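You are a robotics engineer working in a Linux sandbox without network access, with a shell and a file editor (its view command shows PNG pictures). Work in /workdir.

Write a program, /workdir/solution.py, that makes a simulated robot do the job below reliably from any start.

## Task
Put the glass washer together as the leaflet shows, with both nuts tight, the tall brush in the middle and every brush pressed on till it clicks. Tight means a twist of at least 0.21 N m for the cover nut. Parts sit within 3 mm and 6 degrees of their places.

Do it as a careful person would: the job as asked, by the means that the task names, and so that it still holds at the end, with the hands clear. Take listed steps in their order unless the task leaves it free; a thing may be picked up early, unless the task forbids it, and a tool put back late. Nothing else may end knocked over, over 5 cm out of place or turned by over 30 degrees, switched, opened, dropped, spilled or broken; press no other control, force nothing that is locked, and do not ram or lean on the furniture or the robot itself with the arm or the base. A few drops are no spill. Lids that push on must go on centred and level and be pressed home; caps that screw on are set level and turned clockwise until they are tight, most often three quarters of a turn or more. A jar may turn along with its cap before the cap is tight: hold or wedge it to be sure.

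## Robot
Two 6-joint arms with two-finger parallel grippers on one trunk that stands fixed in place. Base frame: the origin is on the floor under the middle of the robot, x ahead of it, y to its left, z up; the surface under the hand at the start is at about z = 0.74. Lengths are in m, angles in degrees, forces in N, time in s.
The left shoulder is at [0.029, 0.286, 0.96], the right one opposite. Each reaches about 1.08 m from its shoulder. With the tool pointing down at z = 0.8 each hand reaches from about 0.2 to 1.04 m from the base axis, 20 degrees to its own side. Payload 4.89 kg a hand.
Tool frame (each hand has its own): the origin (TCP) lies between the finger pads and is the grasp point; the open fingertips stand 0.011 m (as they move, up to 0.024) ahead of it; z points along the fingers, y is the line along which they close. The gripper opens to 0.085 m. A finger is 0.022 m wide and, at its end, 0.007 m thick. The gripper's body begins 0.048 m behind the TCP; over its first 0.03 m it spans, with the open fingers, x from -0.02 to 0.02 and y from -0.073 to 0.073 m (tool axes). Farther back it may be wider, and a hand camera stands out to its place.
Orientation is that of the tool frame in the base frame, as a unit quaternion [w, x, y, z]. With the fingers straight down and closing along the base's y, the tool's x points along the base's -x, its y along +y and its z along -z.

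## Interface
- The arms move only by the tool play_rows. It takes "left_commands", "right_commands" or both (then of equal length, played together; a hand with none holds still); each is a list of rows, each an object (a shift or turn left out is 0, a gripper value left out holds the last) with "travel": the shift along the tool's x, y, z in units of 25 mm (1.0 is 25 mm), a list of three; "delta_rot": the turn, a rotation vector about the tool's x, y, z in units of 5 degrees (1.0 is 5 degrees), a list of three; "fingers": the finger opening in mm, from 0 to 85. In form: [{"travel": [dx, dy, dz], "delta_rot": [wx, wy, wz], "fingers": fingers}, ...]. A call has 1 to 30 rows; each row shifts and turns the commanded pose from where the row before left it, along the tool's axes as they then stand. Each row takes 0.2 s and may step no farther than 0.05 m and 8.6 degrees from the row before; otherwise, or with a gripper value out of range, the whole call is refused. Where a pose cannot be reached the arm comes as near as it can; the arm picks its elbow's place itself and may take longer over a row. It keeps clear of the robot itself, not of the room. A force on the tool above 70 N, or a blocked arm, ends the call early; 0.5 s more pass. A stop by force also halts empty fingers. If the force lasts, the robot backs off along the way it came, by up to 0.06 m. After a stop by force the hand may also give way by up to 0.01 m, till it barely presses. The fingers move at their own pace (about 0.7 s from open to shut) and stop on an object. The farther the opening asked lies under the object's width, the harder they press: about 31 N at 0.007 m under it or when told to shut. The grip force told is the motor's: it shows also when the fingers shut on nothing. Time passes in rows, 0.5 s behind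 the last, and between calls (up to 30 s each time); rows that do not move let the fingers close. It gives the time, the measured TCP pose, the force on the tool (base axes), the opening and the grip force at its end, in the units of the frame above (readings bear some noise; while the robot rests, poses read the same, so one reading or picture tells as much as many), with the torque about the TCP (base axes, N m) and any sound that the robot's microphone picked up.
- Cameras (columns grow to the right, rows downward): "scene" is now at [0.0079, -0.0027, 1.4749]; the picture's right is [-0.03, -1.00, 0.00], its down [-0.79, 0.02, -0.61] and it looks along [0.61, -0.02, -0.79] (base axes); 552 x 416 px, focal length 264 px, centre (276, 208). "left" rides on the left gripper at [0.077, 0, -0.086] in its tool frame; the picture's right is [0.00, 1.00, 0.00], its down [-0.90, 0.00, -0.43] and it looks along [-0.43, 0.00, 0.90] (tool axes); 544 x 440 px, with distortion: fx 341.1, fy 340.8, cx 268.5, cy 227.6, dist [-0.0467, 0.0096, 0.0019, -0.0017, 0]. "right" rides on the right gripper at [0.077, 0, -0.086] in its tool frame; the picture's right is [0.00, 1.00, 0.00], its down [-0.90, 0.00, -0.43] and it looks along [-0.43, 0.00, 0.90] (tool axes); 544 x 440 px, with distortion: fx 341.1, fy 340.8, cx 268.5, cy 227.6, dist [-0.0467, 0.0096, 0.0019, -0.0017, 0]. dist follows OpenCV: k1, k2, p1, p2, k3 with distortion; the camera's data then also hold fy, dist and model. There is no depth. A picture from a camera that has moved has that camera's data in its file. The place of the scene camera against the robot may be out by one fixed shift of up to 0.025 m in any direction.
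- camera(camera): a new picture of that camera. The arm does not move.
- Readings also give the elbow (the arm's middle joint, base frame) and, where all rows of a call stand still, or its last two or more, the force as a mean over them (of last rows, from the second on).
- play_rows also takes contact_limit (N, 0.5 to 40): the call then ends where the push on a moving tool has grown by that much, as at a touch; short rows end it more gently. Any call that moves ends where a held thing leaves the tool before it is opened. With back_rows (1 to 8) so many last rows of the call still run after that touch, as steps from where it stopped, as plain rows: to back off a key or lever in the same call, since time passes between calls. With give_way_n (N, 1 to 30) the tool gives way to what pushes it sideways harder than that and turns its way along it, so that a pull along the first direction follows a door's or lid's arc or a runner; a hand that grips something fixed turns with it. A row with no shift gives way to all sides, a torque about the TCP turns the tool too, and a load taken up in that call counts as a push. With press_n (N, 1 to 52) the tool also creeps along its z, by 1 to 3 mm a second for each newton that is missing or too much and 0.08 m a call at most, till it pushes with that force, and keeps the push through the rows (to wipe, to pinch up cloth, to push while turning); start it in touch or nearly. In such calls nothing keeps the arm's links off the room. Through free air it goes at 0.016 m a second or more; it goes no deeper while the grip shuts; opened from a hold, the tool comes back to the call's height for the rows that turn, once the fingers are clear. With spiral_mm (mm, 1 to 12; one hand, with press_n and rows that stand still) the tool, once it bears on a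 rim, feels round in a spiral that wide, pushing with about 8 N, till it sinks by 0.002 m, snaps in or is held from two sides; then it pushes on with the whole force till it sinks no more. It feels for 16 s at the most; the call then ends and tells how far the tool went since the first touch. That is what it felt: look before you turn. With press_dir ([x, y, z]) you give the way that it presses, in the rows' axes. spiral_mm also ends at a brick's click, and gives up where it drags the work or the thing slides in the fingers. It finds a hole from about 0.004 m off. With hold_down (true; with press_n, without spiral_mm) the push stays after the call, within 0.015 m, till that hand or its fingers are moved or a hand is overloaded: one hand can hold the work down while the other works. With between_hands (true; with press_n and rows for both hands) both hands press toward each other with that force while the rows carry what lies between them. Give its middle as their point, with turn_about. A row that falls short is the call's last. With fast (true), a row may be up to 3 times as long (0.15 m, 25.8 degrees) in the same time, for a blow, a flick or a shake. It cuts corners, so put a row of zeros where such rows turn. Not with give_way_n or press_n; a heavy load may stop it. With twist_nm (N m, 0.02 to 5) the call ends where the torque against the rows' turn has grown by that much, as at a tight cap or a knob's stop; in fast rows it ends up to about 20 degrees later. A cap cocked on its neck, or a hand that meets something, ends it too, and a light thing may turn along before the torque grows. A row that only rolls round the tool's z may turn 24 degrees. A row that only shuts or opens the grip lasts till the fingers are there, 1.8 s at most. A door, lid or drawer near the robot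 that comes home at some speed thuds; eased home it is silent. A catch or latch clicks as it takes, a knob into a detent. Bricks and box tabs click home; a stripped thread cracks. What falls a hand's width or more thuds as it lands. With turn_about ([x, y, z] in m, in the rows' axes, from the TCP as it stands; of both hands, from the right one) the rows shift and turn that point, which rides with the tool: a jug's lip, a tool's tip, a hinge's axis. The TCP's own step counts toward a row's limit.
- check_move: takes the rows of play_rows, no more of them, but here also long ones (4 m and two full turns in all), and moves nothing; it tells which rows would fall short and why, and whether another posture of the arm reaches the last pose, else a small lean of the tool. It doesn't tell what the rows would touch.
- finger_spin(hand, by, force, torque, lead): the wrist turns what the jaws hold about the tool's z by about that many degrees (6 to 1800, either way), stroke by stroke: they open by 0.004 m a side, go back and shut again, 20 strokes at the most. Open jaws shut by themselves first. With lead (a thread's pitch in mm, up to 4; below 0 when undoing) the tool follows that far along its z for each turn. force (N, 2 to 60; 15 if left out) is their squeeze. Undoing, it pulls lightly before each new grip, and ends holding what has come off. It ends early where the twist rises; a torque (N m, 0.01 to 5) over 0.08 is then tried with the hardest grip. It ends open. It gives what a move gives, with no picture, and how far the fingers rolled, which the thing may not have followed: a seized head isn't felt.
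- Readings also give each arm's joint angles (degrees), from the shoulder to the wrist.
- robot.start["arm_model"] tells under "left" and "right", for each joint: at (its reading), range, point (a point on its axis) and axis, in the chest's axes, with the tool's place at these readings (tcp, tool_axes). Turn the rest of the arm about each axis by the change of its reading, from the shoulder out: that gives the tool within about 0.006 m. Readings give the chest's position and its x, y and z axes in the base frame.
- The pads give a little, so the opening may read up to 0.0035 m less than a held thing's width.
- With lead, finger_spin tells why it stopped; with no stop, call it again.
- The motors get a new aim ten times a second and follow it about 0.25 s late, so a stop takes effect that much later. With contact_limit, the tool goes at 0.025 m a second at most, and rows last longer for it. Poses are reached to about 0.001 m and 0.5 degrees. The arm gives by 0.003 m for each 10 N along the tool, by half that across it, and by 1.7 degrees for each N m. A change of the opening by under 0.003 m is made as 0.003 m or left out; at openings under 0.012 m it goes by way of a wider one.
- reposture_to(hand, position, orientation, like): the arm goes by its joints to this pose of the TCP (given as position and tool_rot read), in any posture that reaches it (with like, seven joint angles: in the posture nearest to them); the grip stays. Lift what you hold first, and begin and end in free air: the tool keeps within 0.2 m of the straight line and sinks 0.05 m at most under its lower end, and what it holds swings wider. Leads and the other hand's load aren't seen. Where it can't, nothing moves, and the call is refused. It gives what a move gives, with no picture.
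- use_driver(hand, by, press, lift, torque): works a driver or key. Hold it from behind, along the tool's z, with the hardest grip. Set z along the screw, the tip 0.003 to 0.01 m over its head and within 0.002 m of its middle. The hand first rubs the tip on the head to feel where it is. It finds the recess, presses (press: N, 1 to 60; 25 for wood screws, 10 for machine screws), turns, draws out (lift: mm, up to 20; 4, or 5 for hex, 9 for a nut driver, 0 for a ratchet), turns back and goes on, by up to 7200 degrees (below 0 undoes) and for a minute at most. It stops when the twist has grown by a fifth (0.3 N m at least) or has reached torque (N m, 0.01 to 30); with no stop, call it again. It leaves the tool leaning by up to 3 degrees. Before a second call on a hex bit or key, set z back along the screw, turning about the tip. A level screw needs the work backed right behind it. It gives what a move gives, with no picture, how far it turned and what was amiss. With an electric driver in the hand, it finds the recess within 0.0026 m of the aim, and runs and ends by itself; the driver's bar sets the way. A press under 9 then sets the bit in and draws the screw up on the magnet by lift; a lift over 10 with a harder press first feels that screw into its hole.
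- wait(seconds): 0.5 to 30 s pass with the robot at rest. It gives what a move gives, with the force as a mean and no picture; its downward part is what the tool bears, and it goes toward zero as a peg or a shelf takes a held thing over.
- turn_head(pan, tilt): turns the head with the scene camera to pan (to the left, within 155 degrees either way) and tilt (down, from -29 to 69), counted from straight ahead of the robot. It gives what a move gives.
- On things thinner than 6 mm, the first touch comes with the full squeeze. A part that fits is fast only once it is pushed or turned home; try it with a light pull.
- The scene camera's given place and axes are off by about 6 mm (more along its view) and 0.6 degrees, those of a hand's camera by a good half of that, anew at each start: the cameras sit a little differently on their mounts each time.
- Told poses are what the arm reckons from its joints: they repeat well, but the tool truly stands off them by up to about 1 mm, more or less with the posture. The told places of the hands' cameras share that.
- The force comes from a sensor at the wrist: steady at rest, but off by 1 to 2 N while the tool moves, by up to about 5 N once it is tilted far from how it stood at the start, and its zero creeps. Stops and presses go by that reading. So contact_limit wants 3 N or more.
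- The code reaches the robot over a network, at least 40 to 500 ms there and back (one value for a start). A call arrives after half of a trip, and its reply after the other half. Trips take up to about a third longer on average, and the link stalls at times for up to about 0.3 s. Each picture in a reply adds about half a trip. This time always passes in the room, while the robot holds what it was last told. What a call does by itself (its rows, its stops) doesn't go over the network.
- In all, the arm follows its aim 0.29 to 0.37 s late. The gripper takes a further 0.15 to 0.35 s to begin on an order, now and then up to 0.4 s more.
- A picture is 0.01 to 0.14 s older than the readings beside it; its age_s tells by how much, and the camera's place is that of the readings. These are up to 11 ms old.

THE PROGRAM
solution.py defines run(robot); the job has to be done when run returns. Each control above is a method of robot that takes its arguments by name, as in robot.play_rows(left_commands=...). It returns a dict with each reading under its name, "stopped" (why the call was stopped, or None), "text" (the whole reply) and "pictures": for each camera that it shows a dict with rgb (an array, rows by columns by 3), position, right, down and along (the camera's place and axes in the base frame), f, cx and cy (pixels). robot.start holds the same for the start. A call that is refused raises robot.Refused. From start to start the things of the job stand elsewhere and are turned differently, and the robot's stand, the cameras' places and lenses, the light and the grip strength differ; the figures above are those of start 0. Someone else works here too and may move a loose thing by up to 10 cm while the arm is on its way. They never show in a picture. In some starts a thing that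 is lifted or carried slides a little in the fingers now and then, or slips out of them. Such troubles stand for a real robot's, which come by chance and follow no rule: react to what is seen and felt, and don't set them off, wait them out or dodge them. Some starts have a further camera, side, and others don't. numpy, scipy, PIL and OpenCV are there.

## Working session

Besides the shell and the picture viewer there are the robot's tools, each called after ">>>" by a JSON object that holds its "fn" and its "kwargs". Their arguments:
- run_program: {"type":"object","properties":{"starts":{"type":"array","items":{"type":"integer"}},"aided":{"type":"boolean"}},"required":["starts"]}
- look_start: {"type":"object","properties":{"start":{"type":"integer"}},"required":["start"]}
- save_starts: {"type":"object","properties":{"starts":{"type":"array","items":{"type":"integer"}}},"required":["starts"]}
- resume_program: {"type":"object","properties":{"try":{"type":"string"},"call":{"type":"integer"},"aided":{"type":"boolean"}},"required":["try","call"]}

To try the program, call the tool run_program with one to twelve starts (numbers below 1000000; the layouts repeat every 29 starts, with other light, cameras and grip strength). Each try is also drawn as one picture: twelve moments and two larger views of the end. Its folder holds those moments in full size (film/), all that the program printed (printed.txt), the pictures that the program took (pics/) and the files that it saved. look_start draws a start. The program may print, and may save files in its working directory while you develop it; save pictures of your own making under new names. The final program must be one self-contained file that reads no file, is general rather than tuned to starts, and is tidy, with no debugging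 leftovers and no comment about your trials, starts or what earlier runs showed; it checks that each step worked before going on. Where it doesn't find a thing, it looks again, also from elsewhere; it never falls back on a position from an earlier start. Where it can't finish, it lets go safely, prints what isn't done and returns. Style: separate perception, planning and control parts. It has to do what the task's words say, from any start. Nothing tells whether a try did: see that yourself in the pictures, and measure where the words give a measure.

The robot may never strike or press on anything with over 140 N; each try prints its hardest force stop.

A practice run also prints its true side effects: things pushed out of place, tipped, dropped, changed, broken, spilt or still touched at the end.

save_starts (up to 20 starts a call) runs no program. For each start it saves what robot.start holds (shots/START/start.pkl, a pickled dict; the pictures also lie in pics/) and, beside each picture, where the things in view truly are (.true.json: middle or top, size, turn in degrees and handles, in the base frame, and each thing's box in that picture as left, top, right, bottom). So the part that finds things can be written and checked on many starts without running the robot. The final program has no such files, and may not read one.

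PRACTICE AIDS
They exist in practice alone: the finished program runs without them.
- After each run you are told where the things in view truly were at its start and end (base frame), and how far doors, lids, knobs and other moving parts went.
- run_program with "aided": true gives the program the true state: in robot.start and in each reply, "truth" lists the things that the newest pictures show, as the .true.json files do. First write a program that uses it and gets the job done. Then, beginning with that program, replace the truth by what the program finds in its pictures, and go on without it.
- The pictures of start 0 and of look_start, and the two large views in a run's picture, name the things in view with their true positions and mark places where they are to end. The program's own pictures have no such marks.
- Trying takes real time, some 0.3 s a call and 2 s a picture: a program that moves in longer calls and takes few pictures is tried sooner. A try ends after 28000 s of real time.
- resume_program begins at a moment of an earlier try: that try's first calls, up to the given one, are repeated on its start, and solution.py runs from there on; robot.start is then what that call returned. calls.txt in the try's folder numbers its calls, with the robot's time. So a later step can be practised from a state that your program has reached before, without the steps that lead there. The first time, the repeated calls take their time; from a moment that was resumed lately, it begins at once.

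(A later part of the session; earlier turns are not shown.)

```bash
cd /workdir && cat src/p2_perception.py src/p2b_search.py
```

```text
# ======================================================================================
# Perception
# ======================================================================================

# For each paint: the mix of red, green and blue in which it stands out, and the least
# step in that mix, as a share of the brightness, that counts as its edge.
PAINTS = {"teal": ((-1.0, 0.5, 0.5), 0.12), "cream": ((0.0, 1.0, 0.0), 0.05),
          "yellow": ((0.5, 0.5, -1.0), 0.20), "black": ((0.0, -0.5, -0.5), 0.25)}
EDGE_STEP = 0.0046      # outlines are sampled at the pitch of the gears' teeth


def told_camera(picture):
    u, _, vt = np.linalg.svd(np.array([picture["right"], picture["down"], picture["along"]]).T)
    return Frame(picture["position"], u @ vt)


class Mount:
    """What is learnt about one hand camera: how it sits on the hand, and its colour cast."""

    def __init__(self, picture, tool):
        self.on_tool = tool.inverse @ told_camera(picture)
        self.error = np.zeros(6)
        self.white = np.ones(3)

    def balance(self, views):
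        """Takes the commonest near-grey colour in the views, the table's, for grey."""
        pixels = np.vstack([cv2.blur(v.rgb, (5, 5))[~v.hidden][::7] for v in views]).astype(float)
        pixels = pixels[(pixels.min(axis=1) > 70) & (pixels.max(axis=1) < 245)]
        tints = np.log(pixels / pixels[:, 1:2])
        grey = np.zeros(3)
        for width in (0.3, 0.12, 0.06):
            near = np.abs(tints - grey).max(axis=1) < width
            grey = np.median(tints[near], axis=0) if near.any() else grey
        self.white = np.exp(grey)


@dataclass
class Edges:
    """Points on a thing's outline, in its frame, and where a picture shows them."""
    points: np.ndarray
    normals: np.ndarray
    pixels: np.ndarray
    slack: np.ndarray           # in pixels: how closely the two can be expected to agree
    found: np.ndarray
    seen: float


class View:
    """One picture from a hand camera."""

    def __init__(self, picture, mount, gap):
        self.rgb, self.mount, self.gap = np.asarray(picture["rgb"]), mount, gap
        self.told = told_camera(picture)
        self.focal = np.array([picture["f"], picture["fy"]])
        self.centre = np.array([picture["cx"], picture["cy"]])
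        self.distortion = picture["dist"]

    @property
    def camera(self):
        return self.told.nudged(self.mount.error)

    @property
    def tool(self):
        return self.told @ self.mount.on_tool.inverse

    def project(self, points, camera=None):
        """Pixels and depths."""
        local = (camera or self.camera).inverse(points)
        depth = np.maximum(local[..., 2], 0.01)
        x, y = np.clip(np.moveaxis(local[..., :2], -1, 0) / depth, -3, 3)
        k1, k2, p1, p2, k3 = self.distortion
        r2 = np.minimum(x * x + y * y, 2.0)
        gain = 1 + r2 * (k1 + r2 * (k2 + r2 * k3))
        bent = np.stack([x * gain + 2 * p1 * x * y + p2 * (r2 + 2 * x * x),
                         y * gain + 2 * p2 * x * y + p1 * (r2 + 2 * y * y)], axis=-1)
        return bent * self.focal + self.centre, depth

    def silhouette(self, solids, margin=0):
        mask = np.zeros(self.rgb.shape[:2], np.uint8)
        camera = self.camera
        for solid in solids:
            pixels, depth = self.project(solid, camera)
            if depth.max() > 0.01:
                hull = cv2.convexHull(np.round(pixels).astype(np.int32))
                cv2.fillConvexPoly(mask, hull, 1)
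                cv2.polylines(mask, [hull], True, 1, 2 * margin + 1)
        return mask > 0

    @cached_property
    def hidden(self):
        """Where the picture tells nothing: behind the fingers, and where it is washed out."""
        fingers = self.silhouette([self.tool(solid) for solid in [*finger_solids(self.gap), PALM]], 5)
        return fingers | ndimage.minimum_filter(self.rgb.min(axis=2) > 245, 9)

    @staticmethod
    def sample(image, pixels, outside=0):
        maps = np.ascontiguousarray(pixels, np.float32).reshape(len(pixels), -1, 2)
        values = cv2.remap(image.astype(np.float32, copy=False), maps, None, cv2.INTER_LINEAR,
                           borderValue=(outside,) * 4)
        return values.reshape(pixels.shape[:-1] + image.shape[2:])

    @cached_property
    def colours(self):
        return (self.rgb / self.mount.white).astype(np.float32)

    @cached_property
    def painted(self):
        """For each paint, the pixels that have it."""
        red, green, blue = np.moveaxis(cv2.GaussianBlur(self.colours, (0, 0), 1.0) + 4, -1, 0)
        grey = (np.abs(red / green - 1) < 0.06) & (np.abs(blue / green - 1) < 0.06)
        plain = ndimage.minimum_filter(green, 21) > 0.8 * ndimage.maximum_filter(green, 21)
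        table = self._level(green, grey & plain & ~self.hidden & (green > 0.35 * np.percentile(green, 75)))
        warmth = 1 - 2 * blue / (red + green)
        return {"teal": (red < 0.76 * green) & (green > 0.25 * table),
                "yellow": (warmth > 0.45) & (green - blue > 0.35 * table),
                "black": green + blue < 0.9 * table,
                "cream": (red / table + 2 * warmth > 1.27) & (warmth < 0.3) & (red > table),
                "red": (red > 1.8 * green) & (red > 0.35 * table)}

    @staticmethod
    def _level(brightness, chosen):
        """The brightness of the chosen pixels, spread smoothly over the whole picture."""
        def spread(values, width):
            coarse = cv2.resize(values.astype(np.float32), None, fx=1 / 8, fy=1 / 8,
                                interpolation=cv2.INTER_AREA)
            return cv2.GaussianBlur(coarse, (0, 0), width) + 0.02 * cv2.GaussianBlur(coarse, (0, 0), 4 * width)
        level = (spread(brightness * chosen, 3) + 1e-6 * np.median(brightness)) / (spread(chosen, 3) + 1e-6)
        return cv2.resize(level, brightness.shape[::-1])

    def _loops(self, thing):
        """The thing's outlines as closed lines in its frame; 1 for an outer one, -1 for a hole."""
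        eye = thing.frame.inverse(self.camera.origin)
        for face in thing.shape.faces:
            local = (self.camera.inverse @ thing.frame)(face)
            flat = (1000 * local[:, :2] / np.maximum(local[:, 2:], 0.01)).astype(np.float32)
            yield face[cv2.convexHull(flat, returnPoints=False).ravel()], 1, face
        for x, y, radius in thing.shape.holes:
            rim = circle(radius, centre=(x, y))
            wall_hidden = np.sum((rim - [x, y, 0])[:, :2] * (eye - rim)[:, :2], axis=1) > 0
            rim[wall_hidden, 2] = thing.shape.solids[0][:, 2].max()
            yield rim, -1, thing.shape.faces[0]

    def _outline(self, thing, covered):
        """The outline points that can show, the outward normals there, and their share of all."""
        points, normals, spans, total = [], [], [], 0
        for loop, sign, face in self._loops(thing):
            loop = np.vstack([loop, loop[:1]])
            pixels, depth = self.project(thing.frame(loop))
            lengths = np.linalg.norm(np.diff(pixels, axis=0), axis=1) * depth[1:] / self.focal[0]
            along = np.r_[0, np.cumsum(lengths)]
            marks = np.linspace(0, along[-1], 2 * int(np.clip(along[-1] / EDGE_STEP, 16, 200)) + 1)
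            samples = np.stack([np.interp(marks, along, loop[:, k]) for k in range(3)], axis=1)
            shown = self.project(thing.frame(samples))[0]
            span = np.diff(shown[::2], axis=0)
            normal = unit(span[:, ::-1] * [1, -1] + 1e-9)
            normal *= sign * np.sign(np.sum(normal * (shown[1::2] - shown.mean(axis=0))))
            others = [thing.frame(other) for other in thing.shape.faces if other is not face]
            probes = shown[1::2, None] + normal[:, None] * np.array([[-2.0], [3.0]])
            free = self.sample(covered | self.silhouette(others), probes, outside=1).max(axis=1) == 0
            points.append(samples[1::2][free]), normals.append(normal[free]), spans.append(span[free])
            total += len(free)
        points = np.vstack(points)
        return points, np.vstack(normals), np.vstack(spans), len(points) / total

    def edges(self, thing, reach, covered):
        """Looks for the thing's edges within that reach of where they are expected."""
        points, normals, spans, seen = self._outline(thing, covered)
        if len(points) < 3:
            return None
        pixels, depth = self.project(thing.frame(points))
        scale = self.focal[0] / np.median(depth)
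        blur = np.hypot(0.8, thing.shape.rough * scale)
        reach = max(reach * scale, 2.0)
        offsets = np.arange(-np.ceil(reach + 3 * blur), np.ceil(reach + 3 * blur) + 0.1, 0.5)
        grid = (pixels[:, None, None] + normals[:, None, None] * offsets[:, None, None]
                + spans[:, None, None] * np.linspace(-0.4, 0.4, 5)[:, None])
        colours = self.sample(self.colours, np.clip(grid, 0, np.array(self.rgb.shape[1::-1]) - 1)).mean(axis=2)
        mix, least = PAINTS[thing.shape.paint]
        drop = -ndimage.gaussian_filter1d(colours @ mix, 2 * blur, order=1, mode="nearest") * 5 * blur
        blocked = ndimage.maximum_filter1d(self.sample(covered, grid[:, :, 2], outside=1), 5) > 0
        peaks = (drop == ndimage.maximum_filter1d(drop, 3)) & ~blocked & (np.abs(offsets) <= reach)
        best = np.argmax(peaks * drop * np.exp(-0.5 * (offsets / reach) ** 2), axis=1).clip(1, len(offsets) - 2)
        rows = np.arange(len(best))
        before, top, after = (drop[rows, best + k] for k in (-1, 0, 1))
        shift = offsets[best] + 0.25 * (after - before) / np.maximum(2 * top - before - after, 1e-6)
        brightness = ndimage.maximum_filter1d(colours[..., 1], int(8 * blur))[rows, best]
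        found = peaks[rows, best] & (top > least * (brightness + 10))
        slack = np.full(len(points), np.hypot(0.5, 0.35 * thing.shape.rough * scale))
        return Edges(points, normals, pixels + normals * (shift * found)[:, None], slack, found, seen)


def misfit(view, edges, frame, camera=None):
    """How far the outline lies from the edges in the picture, in units of their slack."""
    pixels = view.project(frame(edges.points), camera)[0]
    return (np.sum((pixels - edges.pixels) * edges.normals, axis=1) / edges.slack)[edges.found]


def robust_step(residuals, start, spread, tolerance):
    """Parameters that make the residuals small, each held toward 0 within its spread."""
    spread = np.asarray(spread, float)
    free = np.flatnonzero(spread)
    here = residuals(start)
    slopes = np.stack([(residuals(start + 1e-5 * np.eye(len(start))[k]) - here) / 1e-5 * spread[k]
                       for k in free], axis=1)
    step = np.zeros(len(free))
    for width in tolerance * np.array([4, 3, 2, 1.5, 1, 1]):
        weighted = slopes.T / (1 + ((here + slopes @ step) / width) ** 2)
        step = -np.linalg.solve(weighted @ slopes + np.eye(len(free)), weighted @ here + start[free] / spread[free])
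    result = start.copy()
    result[free] += step * spread[free]
    return result


ON_TABLE = (0.02, 0.02, 0, 0, 0, 0.2)       # how a thing may move: shifts, then turns in radians


def fit(guess, views, others=(), spread=ON_TABLE, about=None, reach=0.012):
    """The thing moved, in the axes of the frame `about`, till its outline matches the views."""
    about = about or Frame(guess.middle)
    relative = about.inverse @ guess.frame
    solids = [solid for other in others for solid in other.solids]
    covered = [view.hidden | view.silhouette(solids, 1) for view in views]
    change, thing = np.zeros(6), Thing(guess.shape, guess.frame)
    for span in (reach, reach / 2, reach / 4, 0.002):
        looks = [(view, view.edges(thing, max(span, 0.002), mask)) for view, mask in zip(views, covered)]
        looks = [(view, edges) for view, edges in looks if edges is not None]
        if sum(edges.found.sum() for _, edges in looks) < 6:
            return Thing(guess.shape, guess.frame, 0.0, sum(edges.seen for _, edges in looks))

        def residuals(trial):
            return np.concatenate([misfit(view, edges, about.nudged(trial) @ relative) for view, edges in looks])
        change = robust_step(residuals, change, spread, max(1.0, span / 0.003))
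        thing.frame = about.nudged(change) @ relative
    thing.score = np.sum(np.abs(residuals(change)) < 3.5) / sum(len(edges.points) for _, edges in looks)
    thing.seen = sum(edges.seen for _, edges in looks)
    return thing


def calibrate(mount, base, views):
    """Finds how the camera sits on its hand, and the base, from views of the base all round."""
    spread = [0.02, 0.02, 0, 0, 0, 0.1, 0.004, 0.004, 0.004, 0.01, 0.01, 0.01]
    change = np.r_[np.zeros(6), mount.error]
    for reach in (0.012, 0.006, 0.003, 0.002, 0.002):
        thing = Thing(BASE, base.frame.nudged(change[:6]))
        looks = [(view, view.edges(thing, reach, view.hidden)) for view in views]

        def residuals(trial):
            return np.concatenate([misfit(view, edges, base.frame.nudged(trial[:6]), view.told.nudged(trial[6:]))
                                   for view, edges in looks if edges is not None])
        change = robust_step(residuals, change, spread, max(1.0, reach / 0.003))
        mount.error = change[6:]
    return fit(Thing(BASE, base.frame.nudged(change[:6])), views, reach=0.002)


def with_studs_found(base, views):
    """The base turned so that its x runs through the studs, which its outline does not tell."""
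    def steel_share(frame):
        tips = frame([[x, y, z] for x, y in STUDS for z in (0.049, 0.051, 0.053)])
        votes = []
        for view in views:
            pixels = view.project(tips)[0]
            on_base = view.silhouette([frame(BASE.faces[0])]) & ~view.hidden
            votes += list(view.sample(view.painted["teal"], pixels)[view.sample(on_base, pixels) == 1] < 0.5)
        return np.mean(votes) if votes else 0.5
    frame = max((base.frame, base.frame @ upright(0, 0, 0, 90)), key=steel_share)
    return Thing(BASE, frame, base.score, base.seen)


# --------------------------------------------------------------------------------------
# Searching: the views are laid onto a level grid, and footprints are matched against it.
# --------------------------------------------------------------------------------------

CELL = 0.004
GRID = np.stack(np.meshgrid(np.arange(0.10, 1.20, CELL), np.arange(-0.85, 0.85, CELL), indexing="ij"), axis=-1)


@dataclass
class Stance:
    """A way in which a shape can rest on the table."""
    shape: Shape
    frame: Frame                # over the middle of the footprint, from the table's top
    footprint: np.ndarray
    level: float                # the height at which the footprint shows
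    yaws: tuple = (0,)
    alike: tuple = (0,)         # turns that leave the footprint as it is, but not the thing


def stances():
    flat, square = Frame([0, 0, 0]), range(0, 90, 6)
    yield Stance(LEAFLET, Frame([-0.006, 0, 0]), box((-0.004, 0.004), (-0.21, 0.21), [0]), 0.0, range(-40, 41, 2))
    yield Stance(BASE, flat, BASE.faces[0], 0.016, square)
    yield Stance(COVER, flat, COVER.faces[0], 0.004, square, (0, 90))
    yield Stance(GEAR, flat, circle(0.034), 0.010)
    yield Stance(NUT, flat, circle(0.014), 0.012)
    for brush in BRUSHES:
        lying = Frame([-brush.height / 2, 0, BRUSH_RADIUS], turn("y", 90))
        footprint = box((0.005 - brush.height / 2, brush.height / 2 - 0.005), (-0.025, 0.025), [0])
        yield Stance(brush, lying, footprint, BRUSH_RADIUS, range(0, 180, 12), (0, 180))
        yield Stance(brush, flat, circle(0.024), 0.45 * brush.height)


def paint_map(views, paint, z, others):
    """For each cell at that height: 1 if the views show the paint there, -1 if not, 0 if unseen."""
    points = np.dstack([GRID, np.full(GRID.shape[:2], z)])
    solids = [solid for other in others for solid in other.solids]
    votes, count = 0, 0
    for view in views:
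        pixels = view.project(points)[0]
        shown = ~(view.hidden | view.silhouette(solids))
        votes = votes + view.sample(shown * (2.0 * view.painted[paint] - 1), pixels)
        count = count + view.sample(shown, pixels)
    return votes / np.maximum(count, 1)


def footprint_template(footprint, yaw):
    half = int(np.linalg.norm(footprint[:, :2], axis=1).max() / CELL) + 6
    corners = (footprint @ turn("z", yaw).T)[:, 1::-1] / CELL + half
    inside = np.zeros((2 * half + 1,) * 2, np.uint8)
    cv2.fillConvexPoly(inside, cv2.convexHull(np.round(corners * 16).astype(np.int32)), 1, shift=4)
    distance = ndimage.distance_transform_edt(1 - inside)
    around = (distance > 1) & (distance <= 4)
    return (inside / inside.sum() - around / around.sum()).astype(np.float32) / 2


def proposals(stance, views, others):
    """Rough guesses at where things rest in that stance, the likeliest first."""
    evidence = paint_map(views, stance.shape.paint, TABLE + stance.level, others)
    matches = np.array([cv2.filter2D(evidence, -1, footprint_template(stance.footprint, yaw),
                                     borderType=cv2.BORDER_CONSTANT) for yaw in stance.yaws])
    best = matches.max(axis=0)
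    peaks = np.argwhere((best > 0.3) & (best == ndimage.maximum_filter(best, 9)))
    for i, j in sorted(peaks, key=lambda peak: -best[tuple(peak)])[:KIT[stance.shape] + 5]:
        for extra in stance.alike:
            place = upright(*GRID[i, j], TABLE, stance.yaws[matches[:, i, j].argmax()] + extra)
            yield Thing(stance.shape, place @ stance.frame)


def overlapping(one, other):
    """Whether the middle of either lies within the other's footprint."""
    def covers(thing, point):
        hull = cv2.convexHull(np.vstack(thing.solids)[:, :2].astype(np.float32))
        return cv2.pointPolygonTest(hull, tuple(map(float, point[:2])), True) > -0.005
    return covers(one, other.middle) or covers(other, one.middle)


def believable(thing):
    return thing.score > 0.6 and thing.seen > 0.35


def fit_by_hand(guess, views, others):
    """Views are fitted together only where they agree: from one hand, with its camera calibrated."""
    groups = {}
    for view in views:
        groups.setdefault(view.mount if view.mount.error.any() else view, []).append(view)
    reach = 0.03 if guess.shape is LEAFLET else 0.012
    fits = [fit(guess, group, others, reach=reach) for group in groups.values()]
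    seen = sum(thing.seen for thing in fits)
    score = sum(thing.score * thing.seen for thing in fits) / max(seen, 1e-9)
    return Thing(guess.shape, max(fits, key=lambda thing: thing.score * thing.seen).frame, score, seen)


def search(shapes, views, others=()):
    """The things of those shapes that the views show, apart from the others, the surest first."""
    fitted = [fit_by_hand(guess, views, others) for stance in stances() if stance.shape in shapes
              for guess in proposals(stance, views, others)]
    found = []
    for thing in sorted(filter(believable, fitted), key=lambda t: -t.score * t.seen / (t.seen + 0.15)):
        if not any(overlapping(thing, other) for other in [*found, *others]):
            found.append(thing)
    return found


def take_stock(views, known=()):
    """The kit's things that the views show, beyond the known ones. Each kind found masks the next."""
    things = list(known)
    for shapes in ([LEAFLET], [BASE, COVER], BRUSHES, [GEAR], [NUT]):
        def wanting(shape):
            return sum(thing.shape is shape for thing in things) < KIT[shape]
        for thing in search([shape for shape in shapes if wanting(shape)], views, things):
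            if wanting(thing.shape):
                things.append(thing)
    return things[len(known):]
```

```bash
cd /workdir && cat src/p3_planning.py src/p4_control.py
```

```text
# ======================================================================================
# Planning
# ======================================================================================

class Arm:
    """The kinematics of one arm, from the robot's own model."""
    LINK_RADIUS = 0.055

    def __init__(self, start, side):
        model = start["arm_model"][side]
        chest = Frame(start["chest position"], np.array(start["chest axes"]).T)
        self.points = chest(model["point"])
        self.axes = np.array(model["axis"]) @ chest.axes.T
        self.tool = chest @ Frame(model["tcp"], np.array(model["tool_axes"]).T)
        self.yaw = pose_of(self.tool, 0.0)[3]
        self.limits = np.radians(np.array(model["range"]).T - model["at"])
        self.moving = self.axes.any(axis=1)

    def _forward(self, angles):
        """Joint places, joint axes, tool places and tool axes for rows of joint turns."""
        rotation, shift = np.tile(np.eye(3), (len(angles), 1, 1)), np.zeros((len(angles), 3))
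        places, axes = [], []
        for point, axis, angle in zip(self.points, self.axes, angles.T):
            places.append(rotation @ point + shift), axes.append(rotation @ axis)
            rotation = rotation @ Rotation.from_rotvec(np.outer(angle, axis)).as_matrix()
            shift = places[-1] - rotation @ point
        return np.stack(places, 1), np.stack(axes, 1), rotation @ self.tool.origin + shift, rotation @ self.tool.axes

    def solve(self, poses):
        """For each pose: whether the arm reaches it, and points along its forearm and wrist."""
        wanted = np.array([tool_frame(p).axes for p in poses])
        angles = np.zeros((len(poses), len(self.points)))
        angles[:, -1] = np.radians(poses[:, 3] - self.yaw) * self.axes[-1, 2]
        for _ in range(14):
            places, axes, tool, tool_axes = self._forward(angles)
            error = np.c_[poses[:, :3] - tool, Rotation.from_matrix(wanted @ tool_axes.swapaxes(1, 2)).as_rotvec()]
            slopes = np.concatenate([np.cross(axes, tool[:, None] - places), axes], axis=2)
            step = slopes @ np.linalg.solve(slopes.swapaxes(1, 2) @ slopes + 1e-4 * np.eye(6), error[..., None])
            angles += step[..., 0] / np.maximum(np.abs(step).max(axis=1) / 0.4, 1)
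        spare = np.minimum(angles - self.limits[0], self.limits[1] - angles)[:, self.moving]
        reached = (np.abs(error).max(axis=1) < 0.001) & (spare.min(axis=1) > np.radians(1.5))
        joints = np.concatenate([places[:, 3:6], (tool - 0.24 * tool_axes[..., 2])[:, None]], axis=1)
        links = np.linspace(joints[:, :-1], joints[:, 1:], 8, axis=2)
        return reached, links.reshape(len(poses), -1, 3)


class Space:
    """The room that an arm has among the things about."""
    AMPLE = 0.03

    def __init__(self, arm, points):
        self.arm, self.tree = arm, cKDTree(points)

    def _distance(self, points, limit):
        return np.minimum(self.tree.query(points, distance_upper_bound=limit)[0], limit).min(axis=-1)

    def room(self, poses, gap, load=None):
        """For each pose, how near the arm, the hand and its load come to a thing; -1 if out of reach."""
        poses = np.asarray(poses)
        reached, links = self.arm.solve(poses)
        body = hand_points(round(gap, 3))
        body = body if load is None else np.vstack([body, load.points[::3]])
        room = self._distance(links, self.AMPLE + Arm.LINK_RADIUS) - Arm.LINK_RADIUS
        return np.array([min(arm_room, self._distance(tool_frame(p)(body), self.AMPLE)) if ok else -1.0
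                         for p, ok, arm_room in zip(poses, reached, room)])

    def best(self, options, gap, least=0.002):
        """Of (cost, poses, choice) options, the choice with the best balance of room and cost."""
        best, best_merit = None, -np.inf
        for cost, poses, choice in sorted(options, key=lambda option: option[0]):
            if -cost <= best_merit:
                break
            room = self.room(poses, gap).min()
            merit = min(room / 0.015 - 1, 0) - cost
            if room > least and merit > best_merit:
                best, best_merit = choice, merit
        return best, best_merit

    def route(self, start, goal, gap, load=None):
        """Waypoints: up, across at the lowest clear height, and down. Corners are held for a row."""
        count = int(max(np.linalg.norm(goal[:2] - start[:2]) / 0.02, np.abs(goal[3:] - start[3:]).max() / 12)) + 2
        heights = np.arange(max(start[2], goal[2]), 1.25, 0.025)
        rooms = []
        for z in heights:
            rooms.append(self.room(np.linspace(at_height(start, z), at_height(goal, z), count), gap, load).min())
            if rooms[-1] > 0.022:
                break
        z = heights[np.argmax(rooms)]
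        rise = 2 * [at_height(start, z)] if z > start[2] + 0.002 else []
        sink = 2 * [at_height(goal, z)] if z > goal[2] + 0.002 else []
        return [*rise, *sink, goal]


@dataclass
class Grip:
    """How a hand takes a thing: it comes down from `above` with the fingers at `opening`."""
    pose: np.ndarray
    width: float
    opening: float
    rise: float

    @property
    def above(self):
        return raised(self.pose, self.rise)

    @property
    def way(self):
        return np.linspace(self.pose, self.above, 4)


def lies(thing):
    return thing.frame.tilt > 45


def whole_turns(yaw, period=360):
    """The angles like this one that a wrist may have."""
    return [angle for angle in wrap(yaw, period) + period * np.arange(-2, 3) if abs(angle) < 250]


YAWS = np.arange(-195, 196, 15)
AXIAL_GRIPS = {GEAR: (0.037, 0.018, 0.040, 0.060), NUT: (0.0265, 0.029, 0.046, 0.060),     # height, width,
               TALL_BRUSH: (0.133, 0.052, 0.072, 0.060), SHORT_BRUSH: (0.093, 0.052, 0.072, 0.060)}   # opening, rise
SIDE_GRIP = 0.070       # a lying brush is taken this far from its top, which leaves the top free


def grips(thing):
    """The ways to take a thing from the table, each with a cost."""
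    if thing.shape is COVER:
        for rib, yaw in product((-0.07, 0.07), whole_turns(thing.frame.yaw, 180)):
            yield abs(yaw) / 900, Grip(pose(thing.frame([0, rib, 0.031]), yaw), 0.012, 0.034, 0.09)
    elif lies(thing):
        for shift, skew, opening in product((0, 0.012, 0.024), (0, -4, 4, -7, 7), (0.072, 0.062)):
            place = thing.frame([0, 0, thing.shape.height - SIDE_GRIP - shift]) + [0, 0, 0.002]
            for yaw in whole_turns(heading(thing.frame.axes[:, 2]) + skew):
                yield 5 * shift + abs(skew) / 25 + 10 * (0.072 - opening), Grip(pose(place, yaw), 0.052, opening, 0.075)
    else:
        height, *rest = AXIAL_GRIPS[thing.shape]
        for yaw in YAWS:
            yield abs(yaw) / 900, Grip(pose(thing.frame([0, 0, height]), yaw), *rest)


def placing_pose(load, seat, yaw):
    """The tool pose near that yaw that sets the load, given in the tool's frame, upright on the seat."""
    axes = tool_frame(pose([0, 0, 0], yaw)).axes
    axes = Rotation.align_vectors([[0, 0, 1]], [axes @ load.frame.axes[:, 2]])[0].as_matrix() @ axes
    if load.shape is COVER:
        axes = turn("z", wrap(seat.yaw - heading(axes @ load.frame.axes[:, 0]), 180)) @ axes
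    return pose_of(Frame(seat.origin - axes @ load.frame.origin, axes), yaw)


def placing_yaws(load, seat):
    if load.shape is COVER:
        return whole_turns(placing_pose(load, seat, 0.0)[3], 180)
    return YAWS


def handover_poses(giver_side, load, place):
    """The giver holds the brush slanting up toward the taker, who takes it by its top."""
    sign = SIDES[giver_side]
    giving = pose(place, -90 * sign, 45)
    top = (tool_frame(giving) @ load.frame)([0, 0, AXIAL_GRIPS[load.shape][0]])
    return giving, pose(top, 0, 0, 45 * sign)

# ======================================================================================
# Control
# ======================================================================================

class Trouble(Exception):
    """A step went wrong in a way that looking again and retrying may mend."""


class Hand:
    """One arm with its gripper and camera.

    Rows continue from the commanded pose, which the robot does not report. `aim` is the
    estimate of it, kept true by the measured pose after each move.
    """
    ROW_SHIFT, ROW_TURN, CALL_ROWS = 0.045, 8.0, 30
    GIVE = 0.0004       # how far the aim lies beyond the tool for each newton of push

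    def __init__(self, robot, side):
        self.robot, self.side = robot, side
        self.reading = robot.start
        self.aim = pose([0, 0, 0])
        self.aim = self.measured
        self.arm = Arm(robot.start, side)
        self.mount = Mount(robot.start["pictures"][side], tool_frame(self.aim))
        self.load = None        # the thing held, in the tool's frame

    @property
    def measured(self):
        w, x, y, z = self.reading[f"{self.side}_tool_rot"]
        axes = Rotation.from_quat([x, y, z, w]).as_matrix()
        return pose_of(Frame(self.reading[f"{self.side}_position"], axes), self.aim[3])

    @property
    def gap(self):
        return self.reading[f"{self.side}_finger_gap"]

    @property
    def force(self):
        return np.array(self.reading[f"{self.side}_force"])

    @property
    def torque(self):
        return np.array(self.reading[f"{self.side}_wrist_torque"])

    @property
    def stop(self):
        return self.reading["stopped"] or ""

    @property
    def heard(self):
        return self.reading.get("heard") or ""

    def holds(self, width):
        squeezing = self.reading[f"{self.side}_grasp_force"] > 8
        return squeezing and width - 0.004 < self.gap < width + 0.003

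    def look(self):
        picture = self.robot.camera(camera=self.side)["pictures"][self.side]
        return View(picture, self.mount, self.gap)

    def _play(self, rows, **options):
        self.reading = self.robot.play_rows(**{f"{self.side}_commands": rows}, **options)

    def _steps(self, waypoints, pace):
        steps, last = [], self.aim
        for goal in waypoints:
            count = max(np.linalg.norm(goal[:3] - last[:3]) / self.ROW_SHIFT,
                        np.abs(goal[3:] - last[3:]).sum() / self.ROW_TURN, 1e-6) / pace
            steps += list(np.linspace(last, goal, int(np.ceil(count)) + 1)[1:])
            last = goal
        return steps

    def _rows(self, steps):
        frames = [tool_frame(p) for p in [self.aim, *steps]]
        changes = [a.inverse @ b for a, b in zip(frames, frames[1:])]
        return [{"travel": (c.origin / 0.025).tolist(),
                 "delta_rot": (Rotation.from_matrix(c.axes).as_rotvec(degrees=True) / 5).tolist()}
                for c in changes]

    def _take_measured_as_aim(self, steps):
        """After an early stop; the steps tell which whole turn the yaw is in."""
        actual = tool_frame(self.measured)
        self.aim = min(steps, key=lambda p: np.linalg.norm(p[:3] - actual.origin)
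                       + 0.1 * np.linalg.norm(tool_frame(p).axes - actual.axes))
        self.aim = self.measured

    def _follow(self, waypoints, fingers=None, pace=1.0, **options):
        """Plays the way through the waypoints. Tells whether it got to the end."""
        steps = self._steps(waypoints, pace)
        for first in range(0, len(steps), self.CALL_ROWS):
            part = steps[first:first + self.CALL_ROWS]
            rows = self._rows(part)
            if fingers is not None and first == 0:
                rows[0]["fingers"] = fingers * 1000
            self._play(rows, **options)
            if self.stop or "out of reach" in self.reading["text"]:
                self._take_measured_as_aim([self.aim, *part])
                return False
            self.aim = part[-1]
        return True

    def move(self, *waypoints, fingers=None, pace=1.0, tolerance=0.004):
        """Goes through free air, and mends the end pose if it is off by more than the tolerance."""
        for _ in range(3):
            if not self._follow(waypoints, fingers, pace):
                raise Trouble(f"the {self.side} hand did not get there: {self.stop or 'out of reach'}")
            error = self.measured - self.aim
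            shift, angle = np.linalg.norm(error[:3]), np.abs(error[3:]).max()
            self.aim = self.aim + error * np.repeat([1 if shift > 0.0013 else 0.35,
                                                     1 if angle > 0.7 else 0.35], 3)
            if shift < tolerance and angle < 0.7:
                return
            waypoints, fingers = waypoints[-1:], None

    def feel_to(self, goal, limit=5.0):
        """Goes slowly in a straight line. Tells whether it touched something on the way."""
        start = self.aim
        if self._follow([goal], contact_limit=limit):
            return False
        if "force on the tool changed" not in self.stop:
            raise Trouble(f"the {self.side} hand was stopped: {self.stop or 'out of reach'}")
        way = goal - start
        self.aim = start + way * np.dot(self.measured[:3] - start[:3], way[:3]) / np.dot(way[:3], way[:3])
        return True

    def set_fingers(self, opening):
        self._play([{"fingers": float(np.clip(opening, 0, OPEN)) * 1000}])

    def grip(self, width):
        """Shuts the fingers firmly on a thing that wide. Tells whether they hold it."""
        self.set_fingers(width - 0.010)
        return self.holds(width)


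    def press(self, force, rows=3, spiral=None):
        """Presses along the fingers, feeling round for a hole if a spiral's width is given."""
        self._play([{}] * rows, press_n=force, **({"spiral_mm": spiral * 1000} if spiral else {}))
        self.aim = self.measured if self.stop else advanced(self.measured, self.GIVE * force)

    def ease(self):
        """Takes the push off the tool."""
        push = -self.force @ tool_frame(self.aim).axes[:, 2]
        if push > 2:
            self._follow([advanced(self.aim, -self.GIVE * (push - 1))])

    def screw(self, degrees, torque, pitch):
        """Turns what is between the fingers clockwise. Tells whether that torque was reached."""
        self.reading = self.robot.finger_spin(hand=self.side, by=degrees, force=15, torque=torque, lead=pitch * 1000)
        self.aim = self.measured
        return "rose to the torque" in self.stop
```

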